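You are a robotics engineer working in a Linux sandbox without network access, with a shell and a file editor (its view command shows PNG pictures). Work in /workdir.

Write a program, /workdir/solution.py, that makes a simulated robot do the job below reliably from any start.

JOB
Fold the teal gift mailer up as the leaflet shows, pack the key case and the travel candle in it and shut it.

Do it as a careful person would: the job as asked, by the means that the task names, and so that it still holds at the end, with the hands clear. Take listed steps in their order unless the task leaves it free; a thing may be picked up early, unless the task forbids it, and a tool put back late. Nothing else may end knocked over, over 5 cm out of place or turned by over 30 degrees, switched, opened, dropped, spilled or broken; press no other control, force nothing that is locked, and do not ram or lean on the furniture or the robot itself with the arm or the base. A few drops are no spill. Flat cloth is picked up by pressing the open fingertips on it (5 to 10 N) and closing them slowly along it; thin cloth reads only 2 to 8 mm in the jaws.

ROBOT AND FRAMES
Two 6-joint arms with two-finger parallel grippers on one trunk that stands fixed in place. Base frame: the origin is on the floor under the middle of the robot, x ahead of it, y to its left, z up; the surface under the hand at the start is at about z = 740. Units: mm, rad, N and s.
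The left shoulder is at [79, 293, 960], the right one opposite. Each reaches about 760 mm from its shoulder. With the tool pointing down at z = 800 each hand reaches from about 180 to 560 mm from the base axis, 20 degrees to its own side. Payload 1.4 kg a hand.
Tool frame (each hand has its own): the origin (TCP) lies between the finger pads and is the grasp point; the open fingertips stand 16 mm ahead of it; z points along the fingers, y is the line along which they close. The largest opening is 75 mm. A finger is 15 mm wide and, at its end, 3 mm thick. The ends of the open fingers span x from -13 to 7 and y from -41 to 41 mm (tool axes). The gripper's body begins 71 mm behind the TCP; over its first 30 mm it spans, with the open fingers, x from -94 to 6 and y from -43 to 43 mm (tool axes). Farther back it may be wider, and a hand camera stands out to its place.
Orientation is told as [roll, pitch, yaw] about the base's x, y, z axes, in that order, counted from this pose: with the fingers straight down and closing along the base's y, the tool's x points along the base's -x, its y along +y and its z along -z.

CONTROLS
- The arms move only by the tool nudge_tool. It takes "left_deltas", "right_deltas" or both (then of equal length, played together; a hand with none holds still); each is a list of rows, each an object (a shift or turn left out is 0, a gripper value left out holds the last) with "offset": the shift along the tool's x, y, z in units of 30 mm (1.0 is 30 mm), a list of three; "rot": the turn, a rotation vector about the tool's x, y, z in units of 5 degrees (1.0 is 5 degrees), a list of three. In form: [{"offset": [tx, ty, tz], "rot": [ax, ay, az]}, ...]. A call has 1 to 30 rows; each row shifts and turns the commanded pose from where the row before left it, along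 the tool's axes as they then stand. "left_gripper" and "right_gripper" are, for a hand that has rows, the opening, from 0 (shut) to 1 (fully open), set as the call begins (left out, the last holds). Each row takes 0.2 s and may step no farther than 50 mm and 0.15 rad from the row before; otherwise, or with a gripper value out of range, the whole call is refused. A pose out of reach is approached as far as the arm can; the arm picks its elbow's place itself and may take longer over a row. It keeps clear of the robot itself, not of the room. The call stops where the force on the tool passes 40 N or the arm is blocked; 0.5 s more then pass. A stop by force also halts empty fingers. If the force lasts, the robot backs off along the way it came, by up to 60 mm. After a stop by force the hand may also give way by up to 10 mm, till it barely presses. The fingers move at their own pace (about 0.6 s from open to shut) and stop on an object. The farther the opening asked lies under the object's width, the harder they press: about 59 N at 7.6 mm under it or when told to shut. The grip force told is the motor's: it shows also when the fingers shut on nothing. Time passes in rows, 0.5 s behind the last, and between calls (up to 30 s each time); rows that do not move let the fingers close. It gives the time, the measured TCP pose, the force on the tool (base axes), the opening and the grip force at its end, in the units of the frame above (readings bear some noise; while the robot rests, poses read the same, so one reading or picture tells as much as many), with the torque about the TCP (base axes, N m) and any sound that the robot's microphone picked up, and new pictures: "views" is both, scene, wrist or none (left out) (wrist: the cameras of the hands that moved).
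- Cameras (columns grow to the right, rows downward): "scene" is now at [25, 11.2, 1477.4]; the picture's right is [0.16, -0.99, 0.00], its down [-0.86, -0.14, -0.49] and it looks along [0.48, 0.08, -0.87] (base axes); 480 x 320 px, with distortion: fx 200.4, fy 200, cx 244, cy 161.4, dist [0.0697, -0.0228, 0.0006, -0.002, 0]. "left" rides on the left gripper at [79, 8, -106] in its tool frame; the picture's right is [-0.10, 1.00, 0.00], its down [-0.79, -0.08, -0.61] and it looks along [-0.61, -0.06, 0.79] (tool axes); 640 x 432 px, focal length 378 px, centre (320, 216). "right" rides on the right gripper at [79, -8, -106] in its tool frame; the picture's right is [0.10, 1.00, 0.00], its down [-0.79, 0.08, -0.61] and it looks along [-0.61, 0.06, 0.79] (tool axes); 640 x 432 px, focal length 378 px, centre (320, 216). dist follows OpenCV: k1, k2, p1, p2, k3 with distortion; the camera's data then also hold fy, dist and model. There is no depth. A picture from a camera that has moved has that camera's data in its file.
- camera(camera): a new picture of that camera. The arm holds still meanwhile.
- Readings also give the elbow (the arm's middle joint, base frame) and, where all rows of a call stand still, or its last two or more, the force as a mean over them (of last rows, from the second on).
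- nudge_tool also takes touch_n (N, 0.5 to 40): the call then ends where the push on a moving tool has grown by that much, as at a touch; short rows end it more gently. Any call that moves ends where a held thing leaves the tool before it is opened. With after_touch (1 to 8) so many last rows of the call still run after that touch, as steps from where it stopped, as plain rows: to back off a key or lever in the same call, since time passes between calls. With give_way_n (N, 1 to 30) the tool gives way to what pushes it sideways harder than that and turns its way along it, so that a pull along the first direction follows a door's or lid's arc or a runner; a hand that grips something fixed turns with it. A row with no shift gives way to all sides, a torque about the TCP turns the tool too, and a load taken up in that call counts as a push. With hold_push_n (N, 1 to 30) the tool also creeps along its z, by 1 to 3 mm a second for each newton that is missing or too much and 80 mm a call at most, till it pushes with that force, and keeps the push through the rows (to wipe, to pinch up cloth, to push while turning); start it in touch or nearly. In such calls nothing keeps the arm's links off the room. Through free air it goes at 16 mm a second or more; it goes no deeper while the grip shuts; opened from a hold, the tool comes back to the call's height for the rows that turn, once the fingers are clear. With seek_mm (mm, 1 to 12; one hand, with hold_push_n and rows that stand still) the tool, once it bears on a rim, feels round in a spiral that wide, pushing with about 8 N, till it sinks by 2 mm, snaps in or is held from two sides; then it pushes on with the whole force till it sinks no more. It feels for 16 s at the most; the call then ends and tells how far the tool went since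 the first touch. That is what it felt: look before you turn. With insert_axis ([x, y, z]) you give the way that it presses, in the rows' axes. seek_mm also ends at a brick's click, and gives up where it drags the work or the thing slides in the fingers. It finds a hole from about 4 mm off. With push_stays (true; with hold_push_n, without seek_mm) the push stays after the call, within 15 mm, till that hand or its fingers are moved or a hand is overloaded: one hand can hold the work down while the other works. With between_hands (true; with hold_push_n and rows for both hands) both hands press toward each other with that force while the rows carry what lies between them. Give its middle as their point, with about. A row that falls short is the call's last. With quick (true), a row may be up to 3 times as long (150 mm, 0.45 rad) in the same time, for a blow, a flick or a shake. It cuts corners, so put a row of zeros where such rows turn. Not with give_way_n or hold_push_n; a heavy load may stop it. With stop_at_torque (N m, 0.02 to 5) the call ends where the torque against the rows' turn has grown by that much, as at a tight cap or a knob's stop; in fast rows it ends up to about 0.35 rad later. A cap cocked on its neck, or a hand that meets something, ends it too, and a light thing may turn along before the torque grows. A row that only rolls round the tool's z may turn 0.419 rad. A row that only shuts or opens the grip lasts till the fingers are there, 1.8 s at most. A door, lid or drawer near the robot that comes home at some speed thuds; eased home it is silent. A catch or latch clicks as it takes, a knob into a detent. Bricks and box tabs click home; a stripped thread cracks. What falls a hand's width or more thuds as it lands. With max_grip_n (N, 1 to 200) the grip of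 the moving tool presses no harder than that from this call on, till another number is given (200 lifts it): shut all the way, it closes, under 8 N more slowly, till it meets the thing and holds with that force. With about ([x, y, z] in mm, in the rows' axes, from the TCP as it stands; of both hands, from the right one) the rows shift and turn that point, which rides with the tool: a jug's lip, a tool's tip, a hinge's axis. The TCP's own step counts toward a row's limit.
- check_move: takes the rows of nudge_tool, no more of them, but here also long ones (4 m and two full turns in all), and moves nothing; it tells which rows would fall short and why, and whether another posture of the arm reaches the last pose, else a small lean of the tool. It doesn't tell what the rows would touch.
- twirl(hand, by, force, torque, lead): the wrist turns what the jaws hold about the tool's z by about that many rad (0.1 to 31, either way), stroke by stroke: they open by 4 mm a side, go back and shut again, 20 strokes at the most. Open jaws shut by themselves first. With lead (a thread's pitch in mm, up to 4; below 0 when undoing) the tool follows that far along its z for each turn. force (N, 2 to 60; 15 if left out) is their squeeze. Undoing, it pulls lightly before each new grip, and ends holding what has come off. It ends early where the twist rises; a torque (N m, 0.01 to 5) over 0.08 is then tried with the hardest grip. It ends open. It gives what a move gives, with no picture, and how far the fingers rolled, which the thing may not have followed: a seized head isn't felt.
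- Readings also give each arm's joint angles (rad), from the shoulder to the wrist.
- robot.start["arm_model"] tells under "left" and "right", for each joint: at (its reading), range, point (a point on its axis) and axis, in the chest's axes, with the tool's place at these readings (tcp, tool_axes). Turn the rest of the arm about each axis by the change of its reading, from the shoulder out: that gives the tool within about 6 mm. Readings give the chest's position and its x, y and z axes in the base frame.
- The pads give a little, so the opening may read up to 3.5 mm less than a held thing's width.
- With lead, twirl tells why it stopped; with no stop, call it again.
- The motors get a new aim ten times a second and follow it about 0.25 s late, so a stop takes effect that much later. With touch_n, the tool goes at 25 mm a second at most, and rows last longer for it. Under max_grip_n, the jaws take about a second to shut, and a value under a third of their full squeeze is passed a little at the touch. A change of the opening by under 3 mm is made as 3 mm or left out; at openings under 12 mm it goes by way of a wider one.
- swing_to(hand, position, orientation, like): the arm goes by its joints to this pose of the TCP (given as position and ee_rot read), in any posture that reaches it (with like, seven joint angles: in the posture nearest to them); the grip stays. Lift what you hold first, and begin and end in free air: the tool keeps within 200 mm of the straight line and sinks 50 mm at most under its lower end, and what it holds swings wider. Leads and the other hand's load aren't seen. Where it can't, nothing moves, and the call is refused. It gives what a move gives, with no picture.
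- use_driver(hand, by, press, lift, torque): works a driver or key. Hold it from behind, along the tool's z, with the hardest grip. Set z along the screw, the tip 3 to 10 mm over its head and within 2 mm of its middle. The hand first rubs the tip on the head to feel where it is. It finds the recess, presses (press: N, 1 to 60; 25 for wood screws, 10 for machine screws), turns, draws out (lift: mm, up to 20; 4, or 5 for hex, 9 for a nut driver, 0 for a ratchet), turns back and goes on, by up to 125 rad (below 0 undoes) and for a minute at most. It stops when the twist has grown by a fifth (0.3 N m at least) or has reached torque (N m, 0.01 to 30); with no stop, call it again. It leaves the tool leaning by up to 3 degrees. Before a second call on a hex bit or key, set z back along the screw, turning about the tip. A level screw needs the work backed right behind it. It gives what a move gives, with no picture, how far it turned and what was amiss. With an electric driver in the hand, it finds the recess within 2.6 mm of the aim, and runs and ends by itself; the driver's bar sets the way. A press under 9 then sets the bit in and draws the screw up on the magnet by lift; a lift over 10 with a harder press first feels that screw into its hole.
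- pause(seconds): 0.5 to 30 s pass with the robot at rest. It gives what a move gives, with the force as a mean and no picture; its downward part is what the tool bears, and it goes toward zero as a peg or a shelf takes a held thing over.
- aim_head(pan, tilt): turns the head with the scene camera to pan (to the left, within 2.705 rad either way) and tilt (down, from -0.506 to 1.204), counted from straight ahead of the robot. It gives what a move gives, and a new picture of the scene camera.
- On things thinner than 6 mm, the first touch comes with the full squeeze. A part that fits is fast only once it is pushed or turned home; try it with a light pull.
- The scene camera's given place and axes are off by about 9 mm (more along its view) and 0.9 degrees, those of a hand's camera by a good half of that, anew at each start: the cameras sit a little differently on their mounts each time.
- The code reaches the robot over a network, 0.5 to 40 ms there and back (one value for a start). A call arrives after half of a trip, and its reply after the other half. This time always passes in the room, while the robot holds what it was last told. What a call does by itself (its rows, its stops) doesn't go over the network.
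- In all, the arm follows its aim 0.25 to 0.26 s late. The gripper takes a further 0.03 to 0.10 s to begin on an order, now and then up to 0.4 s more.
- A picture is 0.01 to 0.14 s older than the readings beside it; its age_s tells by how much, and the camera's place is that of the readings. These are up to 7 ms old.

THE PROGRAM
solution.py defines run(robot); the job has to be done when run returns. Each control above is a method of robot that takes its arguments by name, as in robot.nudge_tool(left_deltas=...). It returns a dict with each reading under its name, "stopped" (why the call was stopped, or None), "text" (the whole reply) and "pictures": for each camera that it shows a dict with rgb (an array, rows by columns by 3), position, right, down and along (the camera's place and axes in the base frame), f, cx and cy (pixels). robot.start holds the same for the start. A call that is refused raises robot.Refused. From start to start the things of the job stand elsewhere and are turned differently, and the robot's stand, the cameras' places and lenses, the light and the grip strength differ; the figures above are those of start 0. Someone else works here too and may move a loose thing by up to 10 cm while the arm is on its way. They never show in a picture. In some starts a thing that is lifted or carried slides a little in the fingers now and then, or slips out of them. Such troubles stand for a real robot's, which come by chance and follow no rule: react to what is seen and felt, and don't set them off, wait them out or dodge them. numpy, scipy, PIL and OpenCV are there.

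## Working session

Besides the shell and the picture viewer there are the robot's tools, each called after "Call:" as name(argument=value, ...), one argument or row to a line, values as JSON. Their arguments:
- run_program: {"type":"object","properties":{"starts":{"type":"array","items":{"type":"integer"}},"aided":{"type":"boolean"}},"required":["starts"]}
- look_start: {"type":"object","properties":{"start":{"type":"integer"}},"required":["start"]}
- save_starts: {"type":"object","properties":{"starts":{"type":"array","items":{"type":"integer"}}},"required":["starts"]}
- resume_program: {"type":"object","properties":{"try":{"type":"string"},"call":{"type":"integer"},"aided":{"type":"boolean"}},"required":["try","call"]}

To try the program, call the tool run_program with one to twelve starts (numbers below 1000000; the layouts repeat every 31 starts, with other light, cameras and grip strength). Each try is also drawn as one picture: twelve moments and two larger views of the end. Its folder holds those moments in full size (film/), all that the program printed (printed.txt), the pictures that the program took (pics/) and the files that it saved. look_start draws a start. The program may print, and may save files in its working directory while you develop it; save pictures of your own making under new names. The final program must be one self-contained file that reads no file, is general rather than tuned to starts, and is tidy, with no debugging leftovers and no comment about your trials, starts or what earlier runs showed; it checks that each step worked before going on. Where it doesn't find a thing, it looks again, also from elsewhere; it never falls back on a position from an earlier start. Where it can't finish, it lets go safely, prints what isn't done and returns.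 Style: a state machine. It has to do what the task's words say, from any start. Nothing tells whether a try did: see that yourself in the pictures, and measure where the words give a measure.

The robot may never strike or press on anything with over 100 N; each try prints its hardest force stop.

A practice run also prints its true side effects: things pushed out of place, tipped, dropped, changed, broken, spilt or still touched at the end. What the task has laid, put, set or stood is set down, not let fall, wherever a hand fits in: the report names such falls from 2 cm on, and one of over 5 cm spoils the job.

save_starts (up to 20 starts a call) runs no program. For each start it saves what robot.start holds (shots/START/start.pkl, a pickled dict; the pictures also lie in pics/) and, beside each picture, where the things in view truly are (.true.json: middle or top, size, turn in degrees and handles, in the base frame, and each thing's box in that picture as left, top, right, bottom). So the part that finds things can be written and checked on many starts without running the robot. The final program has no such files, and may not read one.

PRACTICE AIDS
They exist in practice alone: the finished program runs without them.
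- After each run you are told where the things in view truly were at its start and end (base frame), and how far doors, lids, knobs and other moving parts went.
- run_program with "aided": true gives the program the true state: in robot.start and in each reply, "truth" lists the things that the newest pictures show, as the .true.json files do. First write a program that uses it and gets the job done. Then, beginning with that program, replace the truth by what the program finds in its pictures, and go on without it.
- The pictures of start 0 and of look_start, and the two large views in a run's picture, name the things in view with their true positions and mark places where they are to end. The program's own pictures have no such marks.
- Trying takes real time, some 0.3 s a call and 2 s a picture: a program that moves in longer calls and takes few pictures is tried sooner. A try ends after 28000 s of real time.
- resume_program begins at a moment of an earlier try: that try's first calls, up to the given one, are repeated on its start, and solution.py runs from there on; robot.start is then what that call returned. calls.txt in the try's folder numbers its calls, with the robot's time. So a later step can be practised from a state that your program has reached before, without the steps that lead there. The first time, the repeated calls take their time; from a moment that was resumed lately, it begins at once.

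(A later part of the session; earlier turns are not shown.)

```bash
cd /workdir
cat > dev/lib_geom.py <<'E'
import numpy as np
import cv2
from scipy.ndimage import map_coordinates
from scipy.optimize import least_squares
from scipy.spatial.transform import Rotation

# ---------------------------------------------------------------- geometry
# Lengths are in mm and angles in degrees, joint angles of the arms in rad.

TABLE = 740.0
SIDE = {'left': 1, 'right': -1}
DOWN = np.diag([-1.0, 1.0, -1.0])


def vec(*a):
    return np.array(a, float)


def unit(v):
    return v / (np.linalg.norm(v, axis=-1, keepdims=True) + 1e-12)


def turn(v):
    """Rotation matrix of a rotation vector in degrees."""
    return cv2.Rodrigues(np.radians(np.asarray(v, float)))[0]


def turn_of(R):
    return np.degrees(Rotation.from_matrix(R).as_rotvec())


def rot_x(a):
    return turn((a, 0, 0))


def rot_y(a):
    return turn((0, a, 0))


def rot_z(a):
    return turn((0, 0, a))


def wrap(a, period=360.0):
    return (a + period / 2) % period - period / 2


def blend(a, b, t):
    """The pose that lies the share t of the way from pose a to pose b."""
    return a[0] + (b[0] - a[0]) * t, a[1] @ turn(turn_of(a[1].T @ b[1]) * t)


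# ---------------------------------------------------------------- arm kinematics

JOINT_LOW = vec(-2.583, -1.535, 0.45, -1.535, 0.035, -2.059)
JOINT_HIGH = vec(3.019, 2.059, 3.054, 1.535, 3.106, 2.059)


def arm_ik(hand, p, R):
    s = SIDE[hand]
    wrist = p - 44 * R[:, 0] - 166.3 * R[:, 2] - vec(60, 300 * s, 960)
    swing = np.arctan2(wrist[1], wrist[0])
    out = vec(np.cos(swing), np.sin(swing), 0)
    z = R[:, 2]
    lean = np.arcsin(np.clip(z[1] * out[0] - z[0] * out[1], -1, 1))
    pitch = np.arctan2(-z[2], z @ out)
    r, e = wrist @ out - 20 - 74 * np.cos(pitch), wrist[2] + 74 * np.sin(pitch)
    upper, fore, d = 264.0, np.hypot(245, 60), np.hypot(r, e)
    d = min(d, upper + fore - 0.01)
    q2 = np.pi / 2 - np.arctan2(e, r) - np.arccos((upper ** 2 + d ** 2 - fore ** 2) / (2 * upper * d))
    q3 = np.pi - np.arccos((upper ** 2 + fore ** 2 - d ** 2) / (2 * upper * fore)) + np.arctan2(60, 245)
    x0 = -np.sin(pitch) * out - vec(0, 0, np.cos(pitch))
    roll = np.arctan2(np.cross(x0, R[:, 0]) @ z, x0 @ R[:, 0])
    return vec(-s * swing, q2, q3, pitch - q2 - q3 + np.pi / 2, np.pi / 2 + s * lean, -s * roll)


def arm_chain(hand, q, longer=(0, 0, 0)):
    """Shoulder, elbow, wrist, wrist centre and the tool pose at these joint angles."""
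    s, a = SIDE[hand], np.degrees(q)
    R = rot_z(-s * a[0])
    shoulder = vec(60, 300 * s, 960) + 20 * R[:, 0]
    R = R @ rot_y(a[1])
    elbow = shoulder + (264 + longer[0]) * R[:, 2]
    R = R @ rot_y(a[2] - 90)
    wrist = elbow + R @ vec(245 + longer[1], 0, 60)
    R = R @ rot_y(a[3] - 90)
    centre = wrist - (74 + longer[2]) * R[:, 2]
    R = R @ rot_x(s * (a[4] - 90)) @ rot_z(s * a[5]) @ DOWN
    return shoulder, elbow, wrist, centre, (centre + R @ vec(44, 0, 166.3), R)


def reach_margin(hand, p, R):
    q = arm_ik(hand, p, R)
    return float(np.minimum(q - JOINT_LOW, JOINT_HIGH - q).min())


# What separates the read pose from the true one: joint offsets, flex under gravity, link lengths,
# shift and tilt of the arm's foot, shift and turn of the hand. Usual values and their spread:
ERROR_MEAN = np.r_[np.zeros(6), 0.4, -0.5, 1.1, np.zeros(14)]
ERROR_SPREAD = np.r_[0.7, 0.8, 1.0, 2.0, 1.5, 4.0, 0.4, 0.8, 0.4, 1, 1, 0.5, 5, 4, 3, 0.4, 0.4, 0.8, 0.8, 1.2, 0.5, 0.5, 0.3]
BACKLASH = np.radians([0.13, 0.04, 0.03, 0.07, 0.08, 0.05])


def true_pose(hand, q, way, err):
    """The tool's true pose at the read joint angles q, which were reached going this way."""
    q = q + np.radians(err[:6]) - BACKLASH * way
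    fore = q[1] + q[2] - np.pi / 2
    load = np.cumsum([0.25 * np.cos(fore + q[3]), 0.6 * np.cos(fore), 0.9 * np.sin(q[1])])
    q[1:4] += np.radians(err[6:9] * vec(load[2], load[1], 4 * load[0]))
    p, R = arm_chain(hand, q, err[9:12])[-1]
    foot, tilt = vec(60, 300 * SIDE[hand], 960), turn((err[15], err[16], 0))
    return foot + tilt @ (p + R @ err[17:20] - foot) + err[12:15], tilt @ R @ turn(err[20:23])


# ---------------------------------------------------------------- the hand

TIP = 14.6
FINGER_EDGE = np.array([(8.7, 20.2, -48.8), (8.6, 19.1, -46), (8.7, 6.1, -14.9), (6.5, 2.5, TIP),
                        (6.5, 0, TIP), (-6.7, 0, TIP), (-34, 0, -25)])
MOUNT_AXES = {'left': np.array([[-0.0973, -0.7871, -0.6091], [0.9953, -0.0769, -0.0597], [0, -0.612, 0.7909]]),
              'right': np.array([[0.0973, -0.7871, -0.6091], [0.9953, 0.0769, 0.0597], [0, -0.612, 0.7909]])}


def hand_hulls(width):
    """Convex parts of the hand in its tool frame: two pieces a finger, body, wrist and camera."""
    def layer(x0, x1, thick, z):
        return [(x, y, z) for x in (x0, x1) for y in (0, thick)]

    tip, knee, root = layer(-6.7, 6.5, 2.5, TIP), layer(-30, 8.7, 6.1, -15), layer(-80, 9, 21, -49)
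    parts = [(np.array(piece) + (0, width / 2, 0)) * (1, s, 1) for s in (1, -1) for piece in (tip + knee, knee + root)]
    half = max(43.0, width / 2 + 22)
    for xs, ys, zs in (((-94, 9), (-half, half), (-49, -62)), ((-94, 6), (-43, 43), (-62, -101)),
                       ((-76, -12), (-32, 32), (-101, -200)), ((62, 100), (-24, 24), (-98, -135))):
        parts.append(np.array([(x, y, z) for x in xs for y in ys for z in zs], float))
    return parts


# ---------------------------------------------------------------- the mailer
# Its frame: origin on the table under the middle of the floor, x to its right wall, y to its lid.

CARD = 2.6


def mirrored(half):
    return half + [(-x, y) for x, y in half[::-1] if x]


def make_panels():
    """name: (parent, a point of the crease, its axis, outline). The outlines lie in the flat blank."""
    notch = [(10.5 * np.sin(a), -110 + 10.5 * np.cos(a)) for a in np.radians([0, 30, 60, 90])]
    corner = [(49.9 + 22 * np.cos(a), 240.4 + 22 * np.sin(a)) for a in np.radians([0, 22, 45, 68, 90])]
    panels = {
        'floor': (None, (0, 0), (1, 0), mirrored([(88.2, -51.5), (88.2, 51.5)])),
        'front': ('floor', (0, -51.5), (-1, 0), mirrored(notch + [(85, -110), (85, -51.5)])),
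        'back': ('floor', (0, 51.5), (1, 0), mirrored([(85, 51.5), (85, 110.4)])),
        'lid': ('back', (0, 110.4), (1, 0), mirrored([(76.9, 110.4), (76.9, 210.3)])),
        'tuck': ('lid', (0, 210.3), (1, 0), mirrored([(71.9, 210.3)] + corner))}
    ear = [(85, 54.8), (128.5, 54.8), (131.8, 58), (131.8, 92.3), (107, 106.6), (85, 108.1)]
    wing = [(76.9, 113), (84, 113.8), (92, 117.2), (104, 126), (114, 137), (126.3, 155), (126.3, 185.7), (76.9, 203.3)]
    for s in (1, -1):
        for name, parent, x, outline in (
                ('outer', 'floor', 88.2, [(88.2, -52.6), (147.4, -52.6), (147.4, 52.6), (88.2, 52.6)]),
                ('top', ('outer', s), 147.4, [(147.4, -48.6), (154.1, -48.3), (154.1, 48.3), (147.4, 48.6)]),
                ('inner', ('top', s), 154.1, [(154.1, -48.3), (210.4, -45.5), (210.4, 45.5), (154.1, 48.3)]),
                ('front ear', 'front', 85, [(x, -y) for x, y in ear[::-1]]),
                ('back ear', 'back', 85, ear),
                ('wing', 'lid', 76.9, wing)):
            panels[name, s] = (parent, (s * x, 0), (0, -s), [(s * a, b) for a, b in outline[::s]])
    return {n: (parent, vec(*at, CARD / 2), vec(*axis, 0), np.array(outline, float))
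            for n, (parent, at, axis, outline) in panels.items()}


PANELS = make_panels()
CREASES = list(PANELS)[1:]
E
cat > dev/lib_see.py <<'E'


# ---------------------------------------------------------------- pictures

class View:
    """A picture with its camera. Hand cameras are placed by the arm's calibration."""

    def __init__(self, picture, arm=None):
        self.rgb = picture['rgb']
        self.f = vec(picture['f'], picture.get('fy', picture['f']))
        self.centre = vec(picture['cx'], picture['cy'])
        self.dist = np.array(picture.get('dist', np.zeros(5)), float)
        self.arm = arm
        self.pos = np.array(picture['position'], float)
        self.axes = np.stack([picture['right'], picture['down'], picture['along']], 1)
        if arm:
            self.q, self.way, self.width = arm.q.copy(), arm.way.copy(), arm.width
            self.pos, self.axes = arm.camera_pose(self.q, self.way)
        image = self.rgb.astype(np.float32)
        bright = image.reshape(-1, 3)[::7]
        bright = bright[bright[:, 0] >= np.percentile(bright[:, 0], 93)].mean(0)
        self.image = image / bright
        self.grey = self.image.mean(-1)
        self.teal = (self.image[..., 1] + self.image[..., 2]) / 2 - self.image[..., 0]
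        self.hue = self.teal / (self.grey + 0.03)

    def project(self, points, pos=None, axes=None):
        local = (points - (self.pos if pos is None else pos)) @ (self.axes if axes is None else axes)
        uv = local[..., :2] / np.maximum(local[..., 2:], 5.0)
        if self.dist.any():
            r2 = np.minimum((uv ** 2).sum(-1, keepdims=True), 3.5)
            uv = uv * (1 + r2 * (self.dist[0] + r2 * self.dist[1]))
        return uv * self.f + self.centre

    def sample(self, layer, uv):
        return map_coordinates(layer, [uv[..., 1], uv[..., 0]], order=1, cval=np.nan)

    def top_view(self, layer, grid):
        """The layer as it lies on a grid of points in the room; NaN outside the picture."""
        uv = self.project(grid).astype(np.float32)
        return cv2.remap(layer, uv[..., 0], uv[..., 1], cv2.INTER_LINEAR, borderValue=(np.nan,) * 3)


def plane_grid(centre, half, step, z):
    line = np.arange(-half, half + 0.1, step)
    x, y = np.meshgrid(centre[0] + line, centre[1] + line)
    return np.stack([x, y, np.full_like(x, z)], -1)


def image_normals(view, points, tangents, pos, axes):
    uv = view.project(points, pos, axes)
    t = unit(view.project(points + 0.1 * tangents, pos, axes) - uv)
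    return uv, np.c_[-t[:, 1], t[:, 0]]


def find_steps(view, layer, uv, normals, radius):
    """Along each normal: where the layer rises most, by how much, and the point's offsets."""
    s = np.arange(-radius - 2, radius + 2.1, 0.5)
    values = view.sample(layer, uv[:, None] + normals[:, None] * s[:, None])
    rise = np.nan_to_num(values[:, 4:] - values[:, :-4])
    k = rise.argmax(1)
    inside = (k > 0) & (k < rise.shape[1] - 1)
    k, i = np.clip(k, 1, rise.shape[1] - 2), np.arange(len(k))
    a, b, c = rise[i, k - 1], rise[i, k], rise[i, k + 1]
    offset = s[k + 2] + 0.25 * np.clip((c - a) / (2 * b - a - c + 1e-9), -1, 1)
    return uv + normals * offset[:, None], b * inside


def robust_step(residual, size, scale, spread, so_far):
    """One damped Gauss-Newton step; gives the step, the information matrix and the residuals."""
    r = residual(np.zeros(size))
    J = np.stack([(residual(0.01 * e) - r) / 0.01 for e in np.eye(size)], 1)
    step = np.zeros(size)
    for _ in range(4):
        w = 1 / (scale ** 2 + (r + J @ step) ** 2)
        info = (J.T * w) @ J
        step = np.linalg.solve(info + np.diag(spread ** -2.0), -(J.T * w) @ r - so_far / spread ** 2)
    return step, info, r + J @ step


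def fit_mount(hand, views):
    """Where the camera sits on the hand, from the fingers' outline. None if they don't show clearly."""
    nominal = vec(79.47, 7.72 * SIDE[hand], -105.76)
    x, spread = np.zeros(6), vec(4, 4, 4, 0.5, 0.5, 0.5)

    def mount(x):
        return nominal + x[:3], turn(x[3:]) @ MOUNT_AXES[hand]

    for radius in (45, 35, 25, 15, 8, 4, 3, 3):
        found = []
        for view in views:
            points, tangents = [], []
            for s in (1, -1):
                edge = (FINGER_EDGE + (0, view.width / 2, 0)) * (1, s, 1)
                for a, b, n in zip(edge[:-1], edge[1:], (0, 14, 10, 2, 6, 14)):
                    points += [a + (b - a) * (k + 1) / (n + 1) for k in range(n)]
                    tangents += [s * unit(b - a)] * n
            points = np.array(points)
            uv, normals = image_normals(view, points, np.array(tangents), *mount(x))
            at, rise = find_steps(view, view.image[..., 1], uv, normals, radius)
            good = (rise > 0.1) & (view.sample(view.image[..., 1], at - 2 * normals) < 0.42)
            found.append((view, points[good], normals[good], at[good]))
        step, _, r = robust_step(lambda d: np.concatenate(
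            [((v.project(p, *mount(x + d)) - at) * n).sum(1) for v, p, n, at in found]), 6, radius / 4, spread, x)
        x = x + step
    return mount(x) if (np.abs(r) < 1).sum() > 55 * len(views) else None


def blank_mask(step, half, yaw):
    mask = np.zeros((2 * half + 1,) * 2, np.uint8)
    for _, _, _, outline in PANELS.values():
        cv2.fillPoly(mask, [np.round((outline @ rot_z(yaw)[:2, :2].T / step + half) * 8).astype(np.int32)], 1, shift=3)
    return mask


def search_blank(view, centre, within, yaws, step=4.0):
    """The flat blank's (x, y, yaw) near centre that fits the picture best, and the share of it in view."""
    half = int(290 / step)
    grid = plane_grid(centre, half * step + step * np.ceil(within / step), step, TABLE + CARD)
    hue, grey = view.top_view(view.hue, grid), view.top_view(view.grey, grid)
    teal = hue > 0.4
    vote = teal.astype(np.float32) - ((hue < 0.2) & (grey > 0.55))
    best = None
    for yaw in yaws:
        mask = blank_mask(step, half, yaw)
        rim = cv2.dilate(mask, np.ones((7, 7), np.uint8)) - mask
        _, score, _, (i, j) = cv2.minMaxLoc(cv2.matchTemplate(vote, mask.astype(np.float32) - rim, cv2.TM_CCORR))
        if best is None or score > best[0]:
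            seen = (teal[j:j + len(mask), i:i + len(mask)] * mask).sum() / mask.sum()
            best = (score, vec(*grid[j + half, i + half, :2], yaw), seen)
    return best[1], best[2]


def blank_rim():
    """Points on the flat blank's rim that have open table beside them, with the rim's direction."""
    mask, points, tangents = blank_mask(0.5, 600, 0), [], []
    for _, _, _, outline in PANELS.values():
        for a, b in zip(outline, np.roll(outline, -1, 0)):
            length, t = np.linalg.norm(b - a), unit(b - a)
            for d in np.arange(1.5, length - 1.4, 2.5):
                beside = np.round((a + t * d + np.outer((1.5, 5), (t[1], -t[0]))) * 2 + 600).astype(int)
                if not mask[beside[:, 1], beside[:, 0]].any() and not (abs(a[0]) > 210 and abs(a[1] + t[1] * d) < 12):
                    points.append((*(a + t * d), CARD))
                    tangents.append((*t, 0))
    return np.array(points), np.array(tangents)


RIM = blank_rim()


def box_frame(place):
    return vec(place[0], place[1], TABLE), rot_z(place[2])


def camera_over_blank(view, place, radii=(24, 16, 10, 6, 4, 3, 3)):
    """The camera's pose in the flat blank's frame and its information matrix, or None."""
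    origin, axes = box_frame(place)
    pos, R = axes.T @ (view.pos - origin), axes.T @ view.axes
    x, spread = np.zeros(6), vec(25, 25, 15, 5, 5, 5)
    level = np.percentile(view.teal[view.hue > 0.4], 60) if (view.hue > 0.4).sum() > 500 else 1.0
    for radius in radii:
        uv, normals = image_normals(view, *RIM, pos + x[:3], turn(x[3:]) @ R)
        at, rise = find_steps(view, -view.teal, uv, normals, radius)
        good = (rise > 0.35 * level) & (view.sample(view.hue, at - 3 * normals) > 0.35) \
            & (view.sample(view.grey, at + 5 * normals) > 0.45)
        if good.sum() < 40:
            return None
        step, info, r = robust_step(lambda d: ((view.project(RIM[0][good], pos + (x + d)[:3], turn((x + d)[3:]) @ R)
                                                - at[good]) * normals[good]).sum(1), 6, radius / 4, spread, x)
        x = x + step
    if (np.abs(r) < 1).sum() < max(50, 0.7 * len(r)):
        return None
    return pos + x[:3], turn(x[3:]) @ R, info
E
cat > /tmp/q.py <<'E'
import pickle,json,time
exec(open('dev/lib_geom.py').read()+open('dev/lib_see.py').read())
np.set_printoptions(precision=1,suppress=True,linewidth=160)
print(len(RIM[0]))
for s in range(0,40,2):
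    d=pickle.load(open(f'shots/{s}/start.pkl','rb'));m=json.load(open(f'shots/{s}/pics/000_scene.true.json'))['things'][0]
    t=time.time();v=View(d['pictures']['scene']);pl,seen=search_blank(v,(430,-30),260,np.arange(-180,180,5))
    o=[]
    for h in SIDE:
        w=View(d['pictures'][h]);w.width=d[h+'_width'];r=fit_mount(h,[w]);o.append(r and r[0])
    print(s,pl-[*m['centre'][:2],m['yaw']],round(seen,2),o,round(time.time()-t,1))
E
python3 /tmp/q.py
```

```text
582
0 [-3. -2.  0.] 0.88 [array([  79.7,    4.5, -112.6]), array([  73.5,   -9.4, -101.2])] 0.2
2 [ -6. -13.   0.] 0.86 [array([  85.1,   11. , -111.6]), array([  87.6,   -5.1, -116.2])] 0.2
4 [-20.   0.  -1.] 0.88 [array([  85.1,   12.7, -110.9]), array([  84.5,  -10.7, -113.9])] 0.2
6 [10. -8.  2.] 0.89 [array([ 66.8,  10.8, -93.4]), array([  75. ,   -7.4, -109.3])] 0.2
8 [ 6. -3. -1.] 0.79 [array([  79.7,   10.8, -105.2]), array([  76.1,   -7.2, -105.1])] 0.2
10 [-5.  1. -1.] 0.86 [array([  83.7,    9.7, -114.1]), array([ 81.7,  -9. , -93.9])] 0.2
12 [-12. -10.   0.] 0.94 [array([  80.7,    8.5, -107. ]), array([  73.8,   -6.2, -106.6])] 0.2
14 [-7. 10.  2.] 0.79 [array([  80.3,    7. , -108.3]), array([ 74.6,  -5.4, -96.2])] 0.2
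16 [ 0.  2. -2.] 0.59 [array([  76.2,    3. , -105.1]), array([  77.1,   -5.2, -108.8])] 0.2
18 [-15. -16.   3.] 0.82 [array([  73.1,    7.5, -107.2]), array([  80. ,  -11.3, -102.2])] 0.2
20 [-6. 14.  0.] 0.89 [array([  81.8,    5.6, -101.5]), array([  75.8,   -8.3, -111. ])] 0.2
22 [-22.   1.   0.] 0.93 [array([  80.5,    5. , -110.8]), array([  84.9,   -8.9, -106.5])] 0.2
24 [-13.  13.   1.] 0.86 [array([  77.1,    7.1, -110.5]), array([  80.4,   -8.3, -108.3])] 0.2
26 [-15. -17.   3.] 0.84 [array([  79.4,   12.7, -110.2]), array([  82.2,  -11.6, -110.9])] 0.2
28 [10. 10.  2.] 0.89 [array([  85.6,   12. , -110.6]), array([  79.2,  -12.5, -104.4])] 0.2
30 [-4. -7.  2.] 0.85 [array([  74.3,    9.2, -103.2]), array([ 78.7,  -6. , -99.1])] 0.2
32 [ 0. -4. -1.] 0.78 [array([  76.4,    8.4, -105. ]), array([  82.8,   -1.7, -105.6])] 0.2
34 [ 6. -6.  2.] 0.89 [array([  84.6,   11.4, -117.5]), array([  78.8,  -12.2, -114.4])] 0.2
36 [ 2. -6.  0.] 0.89 [array([  78.6,    2.8, -107.8]), array([  83.1,   -9.1, -105.9])] 0.2
38 [-18. -17.  -2.] 0.91 [array([  78.3,    6.6, -102. ]), array([  76.3,   -9. , -104.1])] 0.2
```

```bash
cd /workdir; cat > dev/lib_arm.py <<'E'


# ---------------------------------------------------------------- moving

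class Failure(Exception):
    """A step did not work out."""


JOINT_LAG = np.radians([0.0, 0.0, 0.0, 0.0, 0.0, 0.0])


class Arm:
    """One arm: its readings, its calibration and the aim that it was last given."""

    def __init__(self, name, reply):
        self.name, self.side = name, SIDE[name]
        self.err = ERROR_MEAN.copy()
        self.mount = vec(79.47, 7.72 * self.side, -105.76), MOUNT_AXES[name]
        self.way, self.trim = np.zeros(6), np.zeros(6)
        self.update(reply)
        self.sent = self.read
        self.goal = self.pose()

    def update(self, reply):
        n = self.name
        self.read = vec(*reply[n + '_position']), Rotation.from_euler('xyz', reply[n + '_ee_rot']).as_matrix() @ DOWN
        self.q = arm_ik(n, *self.read)
        self.width, self.force = reply[n + '_width'], vec(*reply[n + '_contact_force'])

    def pose(self):
        return true_pose(self.name, self.q, self.way, self.err)

    def tip(self):
        p, R = self.pose()
        return p + TIP * R[:, 2]

    def camera_pose(self, q, way, err=None):
        p, R = true_pose(self.name, q, way, self.err if err is None else err)
        return p + R @ self.mount[0], R @ self.mount[1]

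    def joints_for(self, pose):
        """The joint readings at which the tool truly has this pose."""
        p, R = pose
        for _ in range(3):
            at = true_pose(self.name, arm_ik(self.name, p, R), 0.0, self.err)
            p, R = p + pose[0] - at[0], pose[1] @ at[1].T @ R
        return arm_ik(self.name, p, R)

    def rows(self, poses):
        """Rows for nudge_tool that lead through these true poses."""
        rows, q = [], self.joints_for(self.goal)
        for pose in poses:
            before, q = q, self.joints_for(pose)
            self.way = np.clip(self.way + (q - before) / 0.004, -1, 1)
            self.q_sent = q + self.trim + (JOINT_LAG + BACKLASH) * self.way
            p, R = arm_chain(self.name, self.q_sent)[-1]
            rows.append({'offset': (self.sent[1].T @ (p - self.sent[0]) / 30).tolist(),
                         'rot': (turn_of(self.sent[1].T @ R) / 5).tolist()})
            self.sent, self.goal = (p, R), pose
        return rows


def spaced(start, poses, step, turn_step=6.5):
    """The path from start through poses, cut into rows."""
    path = []
    for pose in poses:
        n = max(np.linalg.norm(pose[0] - start[0]) / step, np.linalg.norm(turn_of(start[1].T @ pose[1])) / turn_step)
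        n = max(1, int(np.ceil(n - 1e-6)))
        path += [blend(start, pose, (k + 1) / n) for k in range(n)]
        start = pose
    return path


def tool(tip, yaw, lean=0.0, roll=0.0):
    """The pose with the fingertips at tip. The hand's back faces yaw; the fingers lean that way
    by lean and to the left of it by roll."""
    R = rot_z(yaw) @ rot_y(-lean) @ rot_x(roll) @ DOWN
    return vec(*tip) - TIP * R[:, 2], R


class Body:
    """Both arms and the cameras."""

    def __init__(self, robot):
        self.robot = robot
        self.left, self.right = Arm('left', robot.start), Arm('right', robot.start)
        self.arms = (self.left, self.right)
        self.reply = robot.start

    def note(self, reply):
        self.reply = reply
        for arm in self.arms:
            arm.update(reply)
        return reply

    def follow(self, paths, grips=None, **options):
        """Plays the paths {arm: one true pose a row} together."""
        count = max(len(path) for path in paths.values())
        for first in range(0, count, 30):
            call = {arm.name + '_deltas': arm.rows((path + path[-1:] * count)[first:min(count, first + 30)])
                    for arm, path in paths.items()}
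            call.update({arm.name + '_gripper': float(np.clip(w / 75.0, 0, 1)) for arm, w in (grips or {}).items()})
            reply = self.note(self.robot.nudge_tool(**call, **options))
            if reply['stopped']:
                for arm in paths:
                    arm.sent, arm.goal = arm.read, arm.pose()
                return reply['stopped']
        return None

    def move(self, arm, *poses, step=36.0, grip=None, **options):
        return self.follow({arm: spaced(arm.goal, poses, step)}, None if grip is None else {arm: grip}, **options)

    def settle(self, arm, within=0.7, tries=3):
        """Trims the aim till the tool, free of contact, rests at its goal."""
        for _ in range(tries):
            if np.linalg.norm(arm.pose()[0] - arm.goal[0]) < within:
                break
            arm.trim = arm.trim + arm.joints_for(arm.goal) + BACKLASH * arm.way - arm.q
            self.follow({arm: [arm.goal]})

    def look(self, arm=None):
        name = arm.name if arm else 'scene'
        return View(self.robot.camera(camera=name)['pictures'][name], arm)


# ---------------------------------------------------------------- calibration

def calibrate(sightings, place, guess):
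    """Fits both arms' errors and the blank's place to the camera poses seen over the flat blank."""
    arms = list({view.arm: 0 for view, _ in sightings})
    n = len(ERROR_MEAN)
    weights = [np.linalg.cholesky(np.linalg.inv(np.linalg.inv(info + 1e-3 * np.eye(6)) * 2
                                                + np.diag(vec(0.4, 0.4, 0.4, 0.12, 0.12, 0.12) ** 2))).T
               for _, (_, _, info) in sightings]

    def residual(x):
        origin, axes = box_frame(x[:3])
        errs = {arm: x[3 + n * k:3 + n * (k + 1)] for k, arm in enumerate(arms)}
        r = [(x[:3] - guess) / (25, 25, 4)] + [(e - ERROR_MEAN) / ERROR_SPREAD for e in errs.values()]
        for (view, (pos, R, _)), weight in zip(sightings, weights):
            p, A = view.arm.camera_pose(view.q, view.way, errs[view.arm])
            r.append(weight @ np.r_[axes.T @ (p - origin) - pos, turn_of(axes.T @ A @ R.T)])
        return np.concatenate(r)

    fit = least_squares(residual, np.concatenate([place] + [arm.err for arm in arms]), loss='soft_l1', f_scale=3, max_nfev=8)
    for k, arm in enumerate(arms):
        arm.err = fit.x[3 + n * k:3 + n * (k + 1)]
        arm.goal = true_pose(arm.name, arm_ik(arm.name, *arm.sent) - arm.trim - (JOINT_LAG + BACKLASH) * arm.way, 0.0, arm.err)
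    return fit.x[:3], fit.fun[3 + n * len(arms):].reshape(-1, 6)
E
cat > dev/dbg.py <<'E'


# ---------------------------------------------------------------- development only
import pickle, os
np.set_printoptions(precision=1, suppress=True, linewidth=170)
LOG = []; PICS = []; TRUTH = {}
class Spy:
    def __init__(s, robot):
        s.r = robot; s.start = robot.start; s.Refused = robot.Refused; s.n = 0; s.body = None; s.eat(robot.start)
    def eat(s, r):
        for t in r.get('truth') or []: TRUTH[t['name'].replace('teal gift mailer', '').strip()] = dict(t, n=s.n)
    def __getattr__(s, name):
        def call(**kw):
            r = getattr(s.r, name)(**kw); s.n += 1; s.eat(r)
            e = dict(n=s.n, name=name, reply={k: v for k, v in r.items() if k != 'pictures'})
            if s.body: e['arms'] = {a.name: dict(sent=a.sent, goal=a.goal, way=a.way.copy(), trim=a.trim.copy(), err=a.err.copy(), mount=a.mount, q=a.q, width=a.width) for a in s.body.arms}
            e['kw'] = kw; LOG.append(e)
            for c, p in (r.get('pictures') or {}).items(): PICS.append(dict(p, cam=c, log=len(LOG) - 1, n=s.n))
            return r
        return call
def tangles(spy, back=3):
    sh = lambda n: ''.join(w[0] for w in n.split()).upper() + ('i' if 'wing' in n else '')
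    return ' '.join(f"{sh(n)}={t['now']:.0f}" for n, t in sorted(TRUTH.items()) if 'now' in t and t['n'] > spy.n - back and abs(t['now']) > 0.6) + ' | box ' + str(TRUTH.get('', {}).get('centre')) + str(TRUTH.get('', {}).get('yaw'))
def dump(): pickle.dump((LOG, PICS), open('log.pkl', 'wb'))
def checkpoint(spy, state, name):
    arms = {a.name: {k: v for k, v in a.__dict__.items()} for a in spy.body.arms}
    pickle.dump((arms, state), open(f'ck_{name}.pkl', 'wb')); print('CHECKPOINT', name, 'call', spy.n + OFFSET[0])
OFFSET = [0]
def restore(body, path, n):
    arms, state = pickle.load(open(path, 'rb')); OFFSET[0] = n
    for a in body.arms: a.__dict__.update(arms[a.name])
    return state
def begin(robot):
    spy = Spy(robot); body = Body(spy); spy.body = body
    return spy, body
def quick_cal(body):
    body.follow({a: spaced(a.goal, [tool((330, 440 * a.side, 880), 0)], 36) for a in body.arms})
    guess, _ = search_blank(body.look(), (430, -30), 260, np.arange(-180, 180, 5)); place = guess
    for a in body.arms: a.mount = fit_mount(a.name, [body.look(a)])
    S = []
    for a in body.arms:
        s = a.side
        for k, (dx, dy, z, yaw, lean, roll) in enumerate([(-20, 40, 880, 50, 0, 0), (20, 0, 810, 20, 10, -20), (0, 30, 800, 90, 0, 20), (-40, -40, 840, 70, 20, -10), (-50, 20, 790, 0, 0, 25), (0, 0, 830, 100, 10, -25)]):
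            body.move(a, tool((place[0] + dx - 20, place[1] + s * dy, z), -s * yaw, lean, s * roll))
            v = body.look(a)
            pl = search_blank(v, place, 40, place[2] + np.arange(-12, 13, 2))[0] if k == 0 else place
            r = camera_over_blank(v, pl)
            if r: S.append((v, r)); place, res = calibrate(S, place, guess)
            else: print('no fit', a.name, k)
        body.move(a, tool((330, 300 * a.side, 880), 0))
    print('place', place, 'res', res.std(0), [a.err[:6] for a in body.arms])
    return place
E
cat > dev/mk.sh <<'E'
#!/bin/bash
# mk.sh exp.py : library + debug + experiment -> solution.py
cd /workdir; cat dev/lib_geom.py dev/lib_see.py $(ls dev/lib_fit.py 2>/dev/null) dev/lib_arm.py $(ls dev/lib_job.py 2>/dev/null) dev/dbg.py $1 > solution.py; python3 -m py_compile solution.py
E
chmod +x dev/mk.sh; cat > dev/e1.py <<'E'
def run(robot):
    spy, b = begin(robot)
    try:
        place = quick_cal(b)
        checkpoint(spy, place, 'cal')
        L, R = b.left, b.right
        o, A = box_frame(place); W = lambda x, y, z: o + A @ vec(x, y, z)
        for a, pt, yaw in [(L, (-30, 20), -60), (R, (40, -125), 80)]:
            b.move(a, tool(W(*pt, 40), yaw), grip=0); b.move(a, tool(W(*pt, 14), yaw), step=10); print(a.tip() - W(*pt, 14)); b.settle(a); print(a.tip() - W(*pt, 14))
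            for z in range(12, -14, -2):
                b.move(a, tool(W(*pt, z), yaw)); print(a.name, z, a.tip() - W(*pt, 0), a.force)
            for z in range(-8, 14, 4):
                b.move(a, tool(W(*pt, z), yaw)); print(a.name, z, a.tip() - W(*pt, 0), a.force)
            b.move(a, tool(W(*pt, 100), yaw)); b.move(a, tool((330, 300 * a.side, 880), 0))
    finally: dump()
E
dev/mk.sh dev/e1.py
```

```text
(no output)
```

Call:
run_program(
  starts=[11],
  aided=true,
)

```text
start 11: the program crashed; ended at 46 s after 33 calls; force stops 0; side effects: none; picture: runs/008_start11/film.png
truly, at the start (base frame, mm): teal gift mailer middle [430.0, -62.0, 741.0], turned -91.0 degrees; key case middle [496.0, 262.0, 748.0], turned -178.0 degrees; teal gift mailer inside top [434.0, -62.0, 743.0], turned -91.0 degrees; travel candle middle [567.0, -264.0, 749.0], turned -3.0 degrees; teal gift mailer right inner wall middle [425.0, -245.0, 741.0], turned to -0.0 degrees (shut 90.0, open 0.0); teal gift mailer right wall top middle [426.0, -213.0, 741.0], turned to -0.0 degrees (shut 90.0, open 0.0); teal gift mailer right front ear middle [348.0, -167.0, 741.0], turned to -0.0 degrees (shut 90.0, open 0.0); teal gift mailer left inner wall middle [434.0, 121.0, 741.0], turned to -0.0 degrees (shut 90.0, open 0.0); teal gift mailer right outer wall middle [427.0, -180.0, 741.0], turned to -0.0 degrees (shut 90.0, open 0.0)
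truly, at the end (base frame, mm): teal gift mailer middle [430.0, -62.0, 741.0], turned -91.0 degrees; key case middle [496.0, 262.0, 748.0], turned -178.0 degrees; teal gift mailer inside top [434.0, -62.0, 743.0], turned -91.0 degrees; travel candle middle [567.0, -264.0, 749.0], turned -3.0 degrees; teal gift mailer front wall middle [349.0, -60.0, 741.0], turned to 0.0 degrees (shut 90.0, open 0.0); teal gift mailer left front ear middle [353.0, 48.0, 741.0], turned to -0.0 degrees (shut 90.0, open 0.0); teal gift mailer right front ear middle [348.0, -167.0, 741.0], turned to -0.0 degrees (shut 90.0, open 0.0); teal gift mailer left outer wall middle [433.0, 56.0, 741.0], turned to -0.0 degrees (shut 90.0, open 0.0); teal gift mailer right outer wall middle [427.0, -180.0, 741.0], turned to -0.0 degrees (shut 90.0, open 0.0); teal gift mailer back wall middle [511.0, -64.0, 741.0], turned to -0.0 degrees (shut 90.0, open 0.0); teal gift mailer right wall top middle [426.0, -213.0, 741.0], turned to -0.0 degrees (shut 90.0, open 0.0); teal gift mailer left back ear middle [512.0, 44.0, 741.0], turned to 0.0 degrees (shut 90.0, open 0.0); teal gift mailer right inner wall middle [425.0, -245.0, 741.0], turned to -0.0 degrees (shut 90.0, open 0.0); teal gift mailer right back ear middle [507.0, -171.0, 741.0], turned to 0.0 degrees (shut 90.0, open 0.0); teal gift mailer lid middle [590.0, -66.0, 741.0], turned to -0.0 degrees (shut 90.0, open 0.0); teal gift mailer left lid wing middle [593.0, 33.0, 741.0], turned to 0.0 degrees (shut 90.0, open 0.0)
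truly, parts that move: teal gift mailer right inner wall turns from 90 (shut) to 0 (open) degrees: -0 at the start, -0 to -0 on the way, -0 at the end; teal gift mailer right wall top turns from 90 (shut) to 0 (open) degrees: -0 at the start, -0 to -0 on the way, -0 at the end; teal gift mailer right front ear turns from 90 (shut) to 0 (open) degrees: -0 at the start, -0 to -0 on the way, -0 at the end; teal gift mailer left inner wall turns from 90 (shut) to 0 (open) degrees: -0 at the start, -0 to -0 on the way, -0 at the end; teal gift mailer right outer wall turns from 90 (shut) to 0 (open) degrees: -0 at the start, -0 to -0 on the way, -0 at the end; teal gift mailer right back ear turns from 90 (shut) to 0 (open) degrees: 0 at the start, 0 to 0 on the way, 0 at the end; teal gift mailer left wall top turns from 90 (shut) to 0 (open) degrees: -0 at the start, -0 to -0 on the way, -0 at the end; teal gift mailer right lid wing turns from 90 (shut) to 0 (open) degrees: 0 at the start, 0 to 0 on the way, 0 at the end
place [432.3 -57.3 -91. ] res [1.3 1.4 0.5 0.7 0.5 1. ] [array([-0.5,  0.6, -1. ,  2.3,  0.6,  1.1]), array([ 0.4, -0.5,  0.2, -2.4, -0.3,  3.7])]
CHECKPOINT cal call 30
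[-140.5   -5.7   49.3]
Traceback (most recent call last):
  File "solution.py", line 557, in run
    b.move(a, tool(W(*pt, 40), yaw), grip=0); b.move(a, tool(W(*pt, 14), yaw), step=10); print(a.tip() - W(*pt, 14)); b.settle(a); print(a.tip() - W(*pt, 14))
                                                                                                                      ~~~~~~~~^^^
  File "solution.py", line 466, in settle
    self.follow({arm: [arm.goal]})
    ~~~~~~~~~~~^^^^^^^^^^^^^^^^^^^
  File "solution.py", line 450, in follow
    reply = self.note(self.robot.nudge_tool(**call, **options))
                      ~~~~~~~~~~~~~~~~~~~~~^^^^^^^^^^^^^^^^^^^
  File "solution.py", line 510, in call
    r = getattr(s.r, name)(**kw); s.n += 1; s.eat(r)
Refused: row 1 steps farther than a row can; nothing moved
```

```bash
cd /workdir; cat > /tmp/q.py <<'E'
import pickle
exec(open('dev/lib_geom.py').read())
np.set_printoptions(precision=2,suppress=True,linewidth=160)
L,P=pickle.load(open('runs/008_start11/log.pkl','rb'))
for e in L:
    if e['name']!='nudge_tool':continue
    r=e['reply'];ex=[l for l in r['text'].split('\n') if 'reach' in l or 'stop' in l or 'keep' in l or 'clear' in l]
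    for h in SIDE:
        if h+'_deltas' in e['kw']:
            a=e['arms'][h];q=np.delete(r[h+'_joint angles'],2)
            print(e['n'],h,vec(*r[h+'_position']),np.degrees(q-arm_ik(h,*a['sent'])),a['way'],ex)
E
python3 /tmp/q.py
```

```text
1 left [331.2 442.4 900.4] [-0.28 -0.5  -0.75  0.36  0.21 -0.43] [ 1.  1.  1. -1. -1.  1.] []
1 right [ 329.6 -441.7  899.2] [-0.28 -0.38 -0.52  0.59  0.21 -0.6 ] [ 1.  1.  1. -1. -1.  1.] []
5 left [390.6 -21.6 898.9] [-0.35 -5.74 10.85 -6.72 -0.31  0.27] [ 1.  1. -1.  1. -1. -1.] []
7 left [429.5 -58.1 820.9] [ 0.11  1.53 -0.88  1.04  0.29 -0.64] [-1. -1.  1. -1. -1.  1.] []
9 left [400.9 -35.2 811.5] [-0.27  0.76  0.37 -0.19 -0.59  0.2 ] [ 1. -1.  1. -1.  1. -1.] []
11 left [ 367.3 -101.6  865.8] [ 0.28 -0.99  0.93 -0.3   0.42 -0.34] [-1.  1. -1.  1. -1.  1.] []
13 left [356.8 -63.  814. ] [  0.83  -8.49  11.65 -16.16  -2.61 -15.13] [-1.  1. -1.  1.  1.  1.] ['left hand out of reach, approached as far as the arm can: row 11 (row 11: joint 4 at its end (1 is at the shoulder); short by 4.0 mm and 0.07 rad)']
15 left [375.4 -75.9 836.2] [  7.12  -3.64   3.8  -18.39  22.93  66.65] [-1.    0.24 -1.    1.   -1.   -1.  ] ['left hand out of reach, approached as far as the arm can: row 6 (row 6: joint 4 at its end (1 is at the shoulder); short by 3.0 mm and 0.035 rad)']
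17 left [125.5  29.3 892.7] [ 78.25   5.07  -5.65  19.66  16.82 118.67] [-1. -1.  1. -1.  1.  1.] ['left hand out of reach, approached as far as the arm can: row 15 (row 15: joint 6 at its end (1 is at the shoulder); short by 17.0 mm and 0.105 rad)']
18 right [ 381.3 -103.4  898.4] [-0.29 -1.18  1.22 -0.63 -0.31  0.44] [ 1.  1. -1.  1. -1. -1.] []
20 right [429.9 -70.3 829.5] [ 0.37 -0.95 -0.14  0.24  0.27 -0.27] [-1.  1.  1. -1. -1.  1.] []
22 right [409.4 -94.  809.5] [-0.24  1.14 -0.89  0.77 -0.56  0.37] [ 1. -1.  1. -1.  1. -1.] []
24 right [375.3 -30.5 856.7] [ 0.26 -0.74  0.36 -0.07  0.54 -0.35] [-1.  1. -1.  1. -1.  1.] []
26 right [360.2 -80.1 814.9] [ 0.3  -1.05  0.87 -0.44 -0.34 -0.4 ] [-1.  1. -1.  1.  1.  1.] []
28 right [406.5 -69.3 842. ] [  1.63 -16.23  31.25 -23.58   5.25  24.06] [-1.  1. -1.  1. -1. -1.] ['right hand out of reach, approached as far as the arm can: row 15 (row 15: joint 4 at its end (1 is at the shoulder); short by 4.0 mm and 0.052 rad)']
30 right [ 248.1 -250.3  906.9] [ 16.77 -21.42  18.89  -1.65   9.57  34.86] [-1. -1.  1. -1.  1.  1.] []
31 left [291.7 -55.6 841.6] [ 16.98 -25.45  40.93  -2.84  21.18  84.69] [ 1.    1.   -1.    1.   -0.33 -1.  ] ['left hand out of reach, approached as far as the arm can: row 7 (row 7: the arm would meet the other arm; short by 34.0 mm and 0.105 rad)']
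32 left [299.4 -49.2 822.3] [ 15.72 -27.93  44.83  -4.58  21.29  83.37] [ 1.    1.   -1.   -1.   -0.33 -0.79] []
```

```bash
cd /workdir; python3 - <<'E'
s=open('dev/lib_arm.py').read()
s=s.replace("JOINT_LAG = np.radians([0.0, 0.0, 0.0, 0.0, 0.0, 0.0])","JOINT_LAG = np.radians([0.22, 0.65, 0.5, 0.3, 0.28, 0.3])")
s=s.replace("""        count = max(len(path) for path in paths.values())
""","""        count = max(len(path) for path in paths.values())
        for arm, path in paths.items():
            if not arm.reaches(path, 0.0):
                raise Failure('the %s hand does not reach %s' % (arm.name, np.round(path[-1][0])))
""")
s=s.replace("            if reply['stopped']:\n","            if reply['stopped'] or 'out of reach' in reply['text']:\n")
s=s.replace("                return reply['stopped']\n","                print('STOP', reply['stopped'], [l for l in reply['text'].split('\\n') if 'reach' in l])\n                return reply['stopped'] or 'out of reach'\n")
s=s.replace("    def rows(self, poses):","""    def reaches(self, poses, margin=0.05):
        joints = np.array([self.joints_for(pose) for pose in poses])
        return bool((joints > JOINT_LOW + margin).all() and (joints < JOINT_HIGH - margin).all())

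    def rows(self, poses):""")
open('dev/lib_arm.py','w').write(s)
s=open('dev/dbg.py').read()
a=s.index("enumerate([(-20, 40");b=s.index("):\n",a)
s=s[:a]+"enumerate([(-20, 70, 870, 50, 5, 0), (20, 20, 810, 20, 15, -20), (0, 30, 800, 90, 0, 10), (-10, -20, 830, 70, 25, -10), (-50, 60, 790, 0, 0, 10), (0, 30, 820, 100, 15, -15)]"+s[b:]
open('dev/dbg.py','w').write(s)
E
sed -i 's/(R, (40, -125), 80)/(R, (40, -122), 80)/' dev/e1.py; dev/mk.sh dev/e1.py; cat > /tmp/q.py <<'E'
exec(open('dev/lib_geom.py').read()+open('dev/lib_arm.py').read())
np.set_printoptions(precision=2,suppress=True,linewidth=160)
for dx,dy,z,yaw,lean,roll in [(-20, 70, 870, 50, 5, 0), (20, 20, 810, 20, 15, -20), (0, 30, 800, 90, 0, 10), (-10, -20, 830, 70, 25, -10), (-50, 60, 790, 0, 0, 10), (0, 30, 820, 100, 15, -15)]:
    print([round(reach_margin(h,*tool((376+dx-20,-16+s*dy,z),-s*yaw,lean,s*roll)),2) for h,s in SIDE.items()])
E
python3 /tmp/q.py
```

```text
[0.55, 0.58]
[1.06, 1.08]
[0.77, 0.84]
[0.93, 0.95]
[0.56, 0.63]
[0.36, 0.4]
```

Call:
run_program(
  starts=[3],
  aided=true,
)

```text
start 3: the program ran to its end; ended at 93 s after 82 calls; force stops 0; side effects: none; picture: runs/009_start3/film.png
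truly, at the start (base frame, mm): teal gift mailer middle [376.0, -16.0, 741.0], turned -82.0 degrees; key case middle [475.0, 291.0, 748.0], turned -176.0 degrees; teal gift mailer inside top [380.0, -15.0, 743.0], turned -82.0 degrees; travel candle middle [473.0, -322.0, 749.0], turned -135.0 degrees; teal gift mailer left outer wall middle [359.0, 101.0, 741.0], turned to -0.0 degrees (shut 90.0, open 0.0); teal gift mailer left wall top middle [354.0, 133.0, 741.0], turned to -0.0 degrees (shut 90.0, open 0.0); teal gift mailer left front ear middle [282.0, 79.0, 741.0], turned to -0.0 degrees (shut 90.0, open 0.0); teal gift mailer left inner wall middle [349.0, 165.0, 741.0], turned to -0.0 degrees (shut 90.0, open 0.0); teal gift mailer left back ear middle [439.0, 102.0, 741.0], turned to 0.0 degrees (shut 90.0, open 0.0); teal gift mailer front wall middle [296.0, -28.0, 741.0], turned to 0.0 degrees (shut 90.0, open 0.0); teal gift mailer back wall middle [456.0, -4.0, 741.0], turned to -0.0 degrees (shut 90.0, open 0.0); teal gift mailer left lid wing middle [520.0, 105.0, 741.0], turned to 0.0 degrees (shut 90.0, open 0.0); teal gift mailer lid middle [535.0, 7.0, 741.0], turned to -0.0 degrees (shut 90.0, open 0.0); teal gift mailer right front ear middle [313.0, -134.0, 741.0], turned to -0.0 degrees (shut 90.0, open 0.0); teal gift mailer right outer wall middle [393.0, -133.0, 741.0], turned to -0.0 degrees (shut 90.0, open 0.0); teal gift mailer right back ear middle [470.0, -111.0, 741.0], turned to 0.0 degrees (shut 90.0, open 0.0)
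truly, at the end (base frame, mm): teal gift mailer middle [376.0, -16.0, 741.0], turned -82.0 degrees; key case middle [475.0, 291.0, 748.0], turned -176.0 degrees; teal gift mailer inside top [380.0, -15.0, 743.0], turned -82.0 degrees; travel candle middle [473.0, -322.0, 749.0], turned -135.0 degrees; teal gift mailer right inner wall middle [402.0, -197.0, 741.0], turned to 0.0 degrees (shut 90.0, open 0.0); teal gift mailer left inner wall middle [349.0, 165.0, 741.0], turned to -0.0 degrees (shut 90.0, open 0.0); teal gift mailer right wall top middle [398.0, -165.0, 741.0], turned to -0.0 degrees (shut 90.0, open 0.0); teal gift mailer left wall top middle [354.0, 133.0, 742.0], turned to -0.0 degrees (shut 90.0, open 0.0); teal gift mailer right front ear middle [313.0, -134.0, 741.0], turned to -0.0 degrees (shut 90.0, open 0.0); teal gift mailer right outer wall middle [393.0, -133.0, 741.0], turned to -0.0 degrees (shut 90.0, open 0.0); teal gift mailer left outer wall middle [359.0, 101.0, 742.0], turned to 0.0 degrees (shut 90.0, open 0.0); teal gift mailer left back ear middle [439.0, 102.0, 742.0], turned to 0.0 degrees (shut 90.0, open 0.0); teal gift mailer left front ear middle [282.0, 79.0, 741.0], turned to -0.0 degrees (shut 90.0, open 0.0); teal gift mailer right back ear middle [470.0, -111.0, 742.0], turned to 0.0 degrees (shut 90.0, open 0.0); teal gift mailer left lid wing middle [520.0, 105.0, 741.0], turned to 0.0 degrees (shut 90.0, open 0.0); teal gift mailer front wall middle [296.0, -28.0, 741.0], turned to -0.0 degrees (shut 90.0, open 0.0)
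truly, parts that move: teal gift mailer left outer wall turns from 90 (shut) to 0 (open) degrees: -0 at the start, -0 to -0 on the way, 0 at the end; teal gift mailer left wall top turns from 90 (shut) to 0 (open) degrees: -0 at the start, -0 to -0 on the way, -0 at the end; teal gift mailer left front ear turns from 90 (shut) to 0 (open) degrees: -0 at the start, -0 to -0 on the way, -0 at the end; teal gift mailer left inner wall turns from 90 (shut) to 0 (open) degrees: -0 at the start, -0 to -0 on the way, -0 at the end; teal gift mailer left back ear turns from 90 (shut) to 0 (open) degrees: 0 at the start, 0 to 0 on the way, 0 at the end; teal gift mailer front wall turns from 90 (shut) to 0 (open) degrees: 0 at the start, 0 to 0 on the way, -0 at the end; teal gift mailer back wall turns from 90 (shut) to 0 (open) degrees: -0 at the start, -0 to -0 on the way, 0 at the end; teal gift mailer left lid wing turns from 90 (shut) to 0 (open) degrees: 0 at the start, 0 to 0 on the way, 0 at the end
place [376.3 -15.7 -81.3] res [0.4 0.4 0.6 0.5 0.3 0.3] [array([-0.4, -0.1, -0.1,  1. ,  0.9,  1.4]), array([ 0.2, -0.5,  0.5, -1.4,  1.2, -2.4])]
CHECKPOINT cal call 30
[-0.9 -1.2  0.3]
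[ 0.4  0.5 -1.1]
left 12 [-0.3 -0.2 12.7] [-1.8  2.2  0.4]
left 10 [ 0.3  1.1 11.4] [-0.9  0.6  0.8]
left 8 [0.2 0.4 9.6] [-2.4  3.   0.7]
left 6 [0.9 0.1 8.5] [-1.7  2.8  1.1]
left 4 [ 2.  -0.9  7.6] [-1.4  1.1  1.5]
left 2 [ 1.2 -0.5  4.6] [-2.4  1.8  1.4]
left 0 [ 1.4 -0.8  3.4] [-1.5  1.6  2.1]
left -2 [ 1.4 -0.9  3.4] [-2.   0.7  3.1]
left -4 [ 1.8 -0.4  3.2] [-3.3  4.   4.3]
left -6 [ 1.9 -0.4  3.2] [-2.9  3.5  4.4]
left -8 [ 1.1 -1.6  2.5] [-1.1  1.8  6.2]
left -10 [ 1.5 -1.2  2.5] [-2.   2.6  5.5]
left -12 [ 1.5 -1.3  2.4] [-2.7  2.7  6.6]
left -8 [ 2.1 -1.   2.6] [-1.8  1.3  3.1]
left -4 [ 2.7 -0.6  3.4] [-2.   0.1 -0.3]
left 0 [ 3.9 -1.   4.1] [ 3.9 -4.6 -2. ]
left 4 [ 4.6 -2.2  7.5] [-2.4  2.2 -1. ]
left 8 [ 3.2 -0.7  8.6] [-1.2  1.6 -0.6]
left 12 [ 2.6 -0.4 11.1] [ 0.1 -0.9 -1. ]
[-1.8 -0.4 -0.4]
[-1.2 -0.7 -1.6]
right 12 [-1.  -0.2 12.1] [-1.4  0.   0.2]
right 10 [-0.2  1.2 11.9] [0.6 1.3 0.6]
right 8 [ 0.2  1.8 11.5] [-1.4 -1.5  2.8]
right 6 [1.4 2.  9.2] [-0.1  0.4  1.5]
right 4 [1.4 2.8 7.6] [-0.5 -0.7  2.1]
right 2 [2.4 3.4 6.1] [0.  1.5 1.8]
right 0 [1.9 2.9 3.6] [ 0.2 -0.9  2.4]
right -2 [2.  2.7 1.7] [-0.2  0.2  3.6]
right -4 [2.3 3.  0.4] [0.1 0.9 3.5]
right -6 [1.5 3.8 0.1] [-0.4 -0.1  4.7]
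right -8 [2.  3.4 0.1] [0.  0.7 5.7]
right -10 [2.2 3.2 0.2] [-0.9 -1.   7.5]
right -12 [ 2.3  3.1 -0. ] [-1.4  0.4  8.7]
right -8 [2.3 3.6 0.2] [0.8 1.2 0.7]
right -4 [2.1 3.7 0.3] [ 0.4 -0.8 -1.2]
right 0 [1.  2.4 2.4] [ 0.2 -1.1 -2.1]
right 4 [3.8 5.4 7.3] [-0.3  0.  -1. ]
right 8 [ 3.8  5.6 10.8] [-0.1  0.7 -2.7]
right 12 [ 4.1  5.6 15.2] [ 0.7  0.4 -1.3]
```

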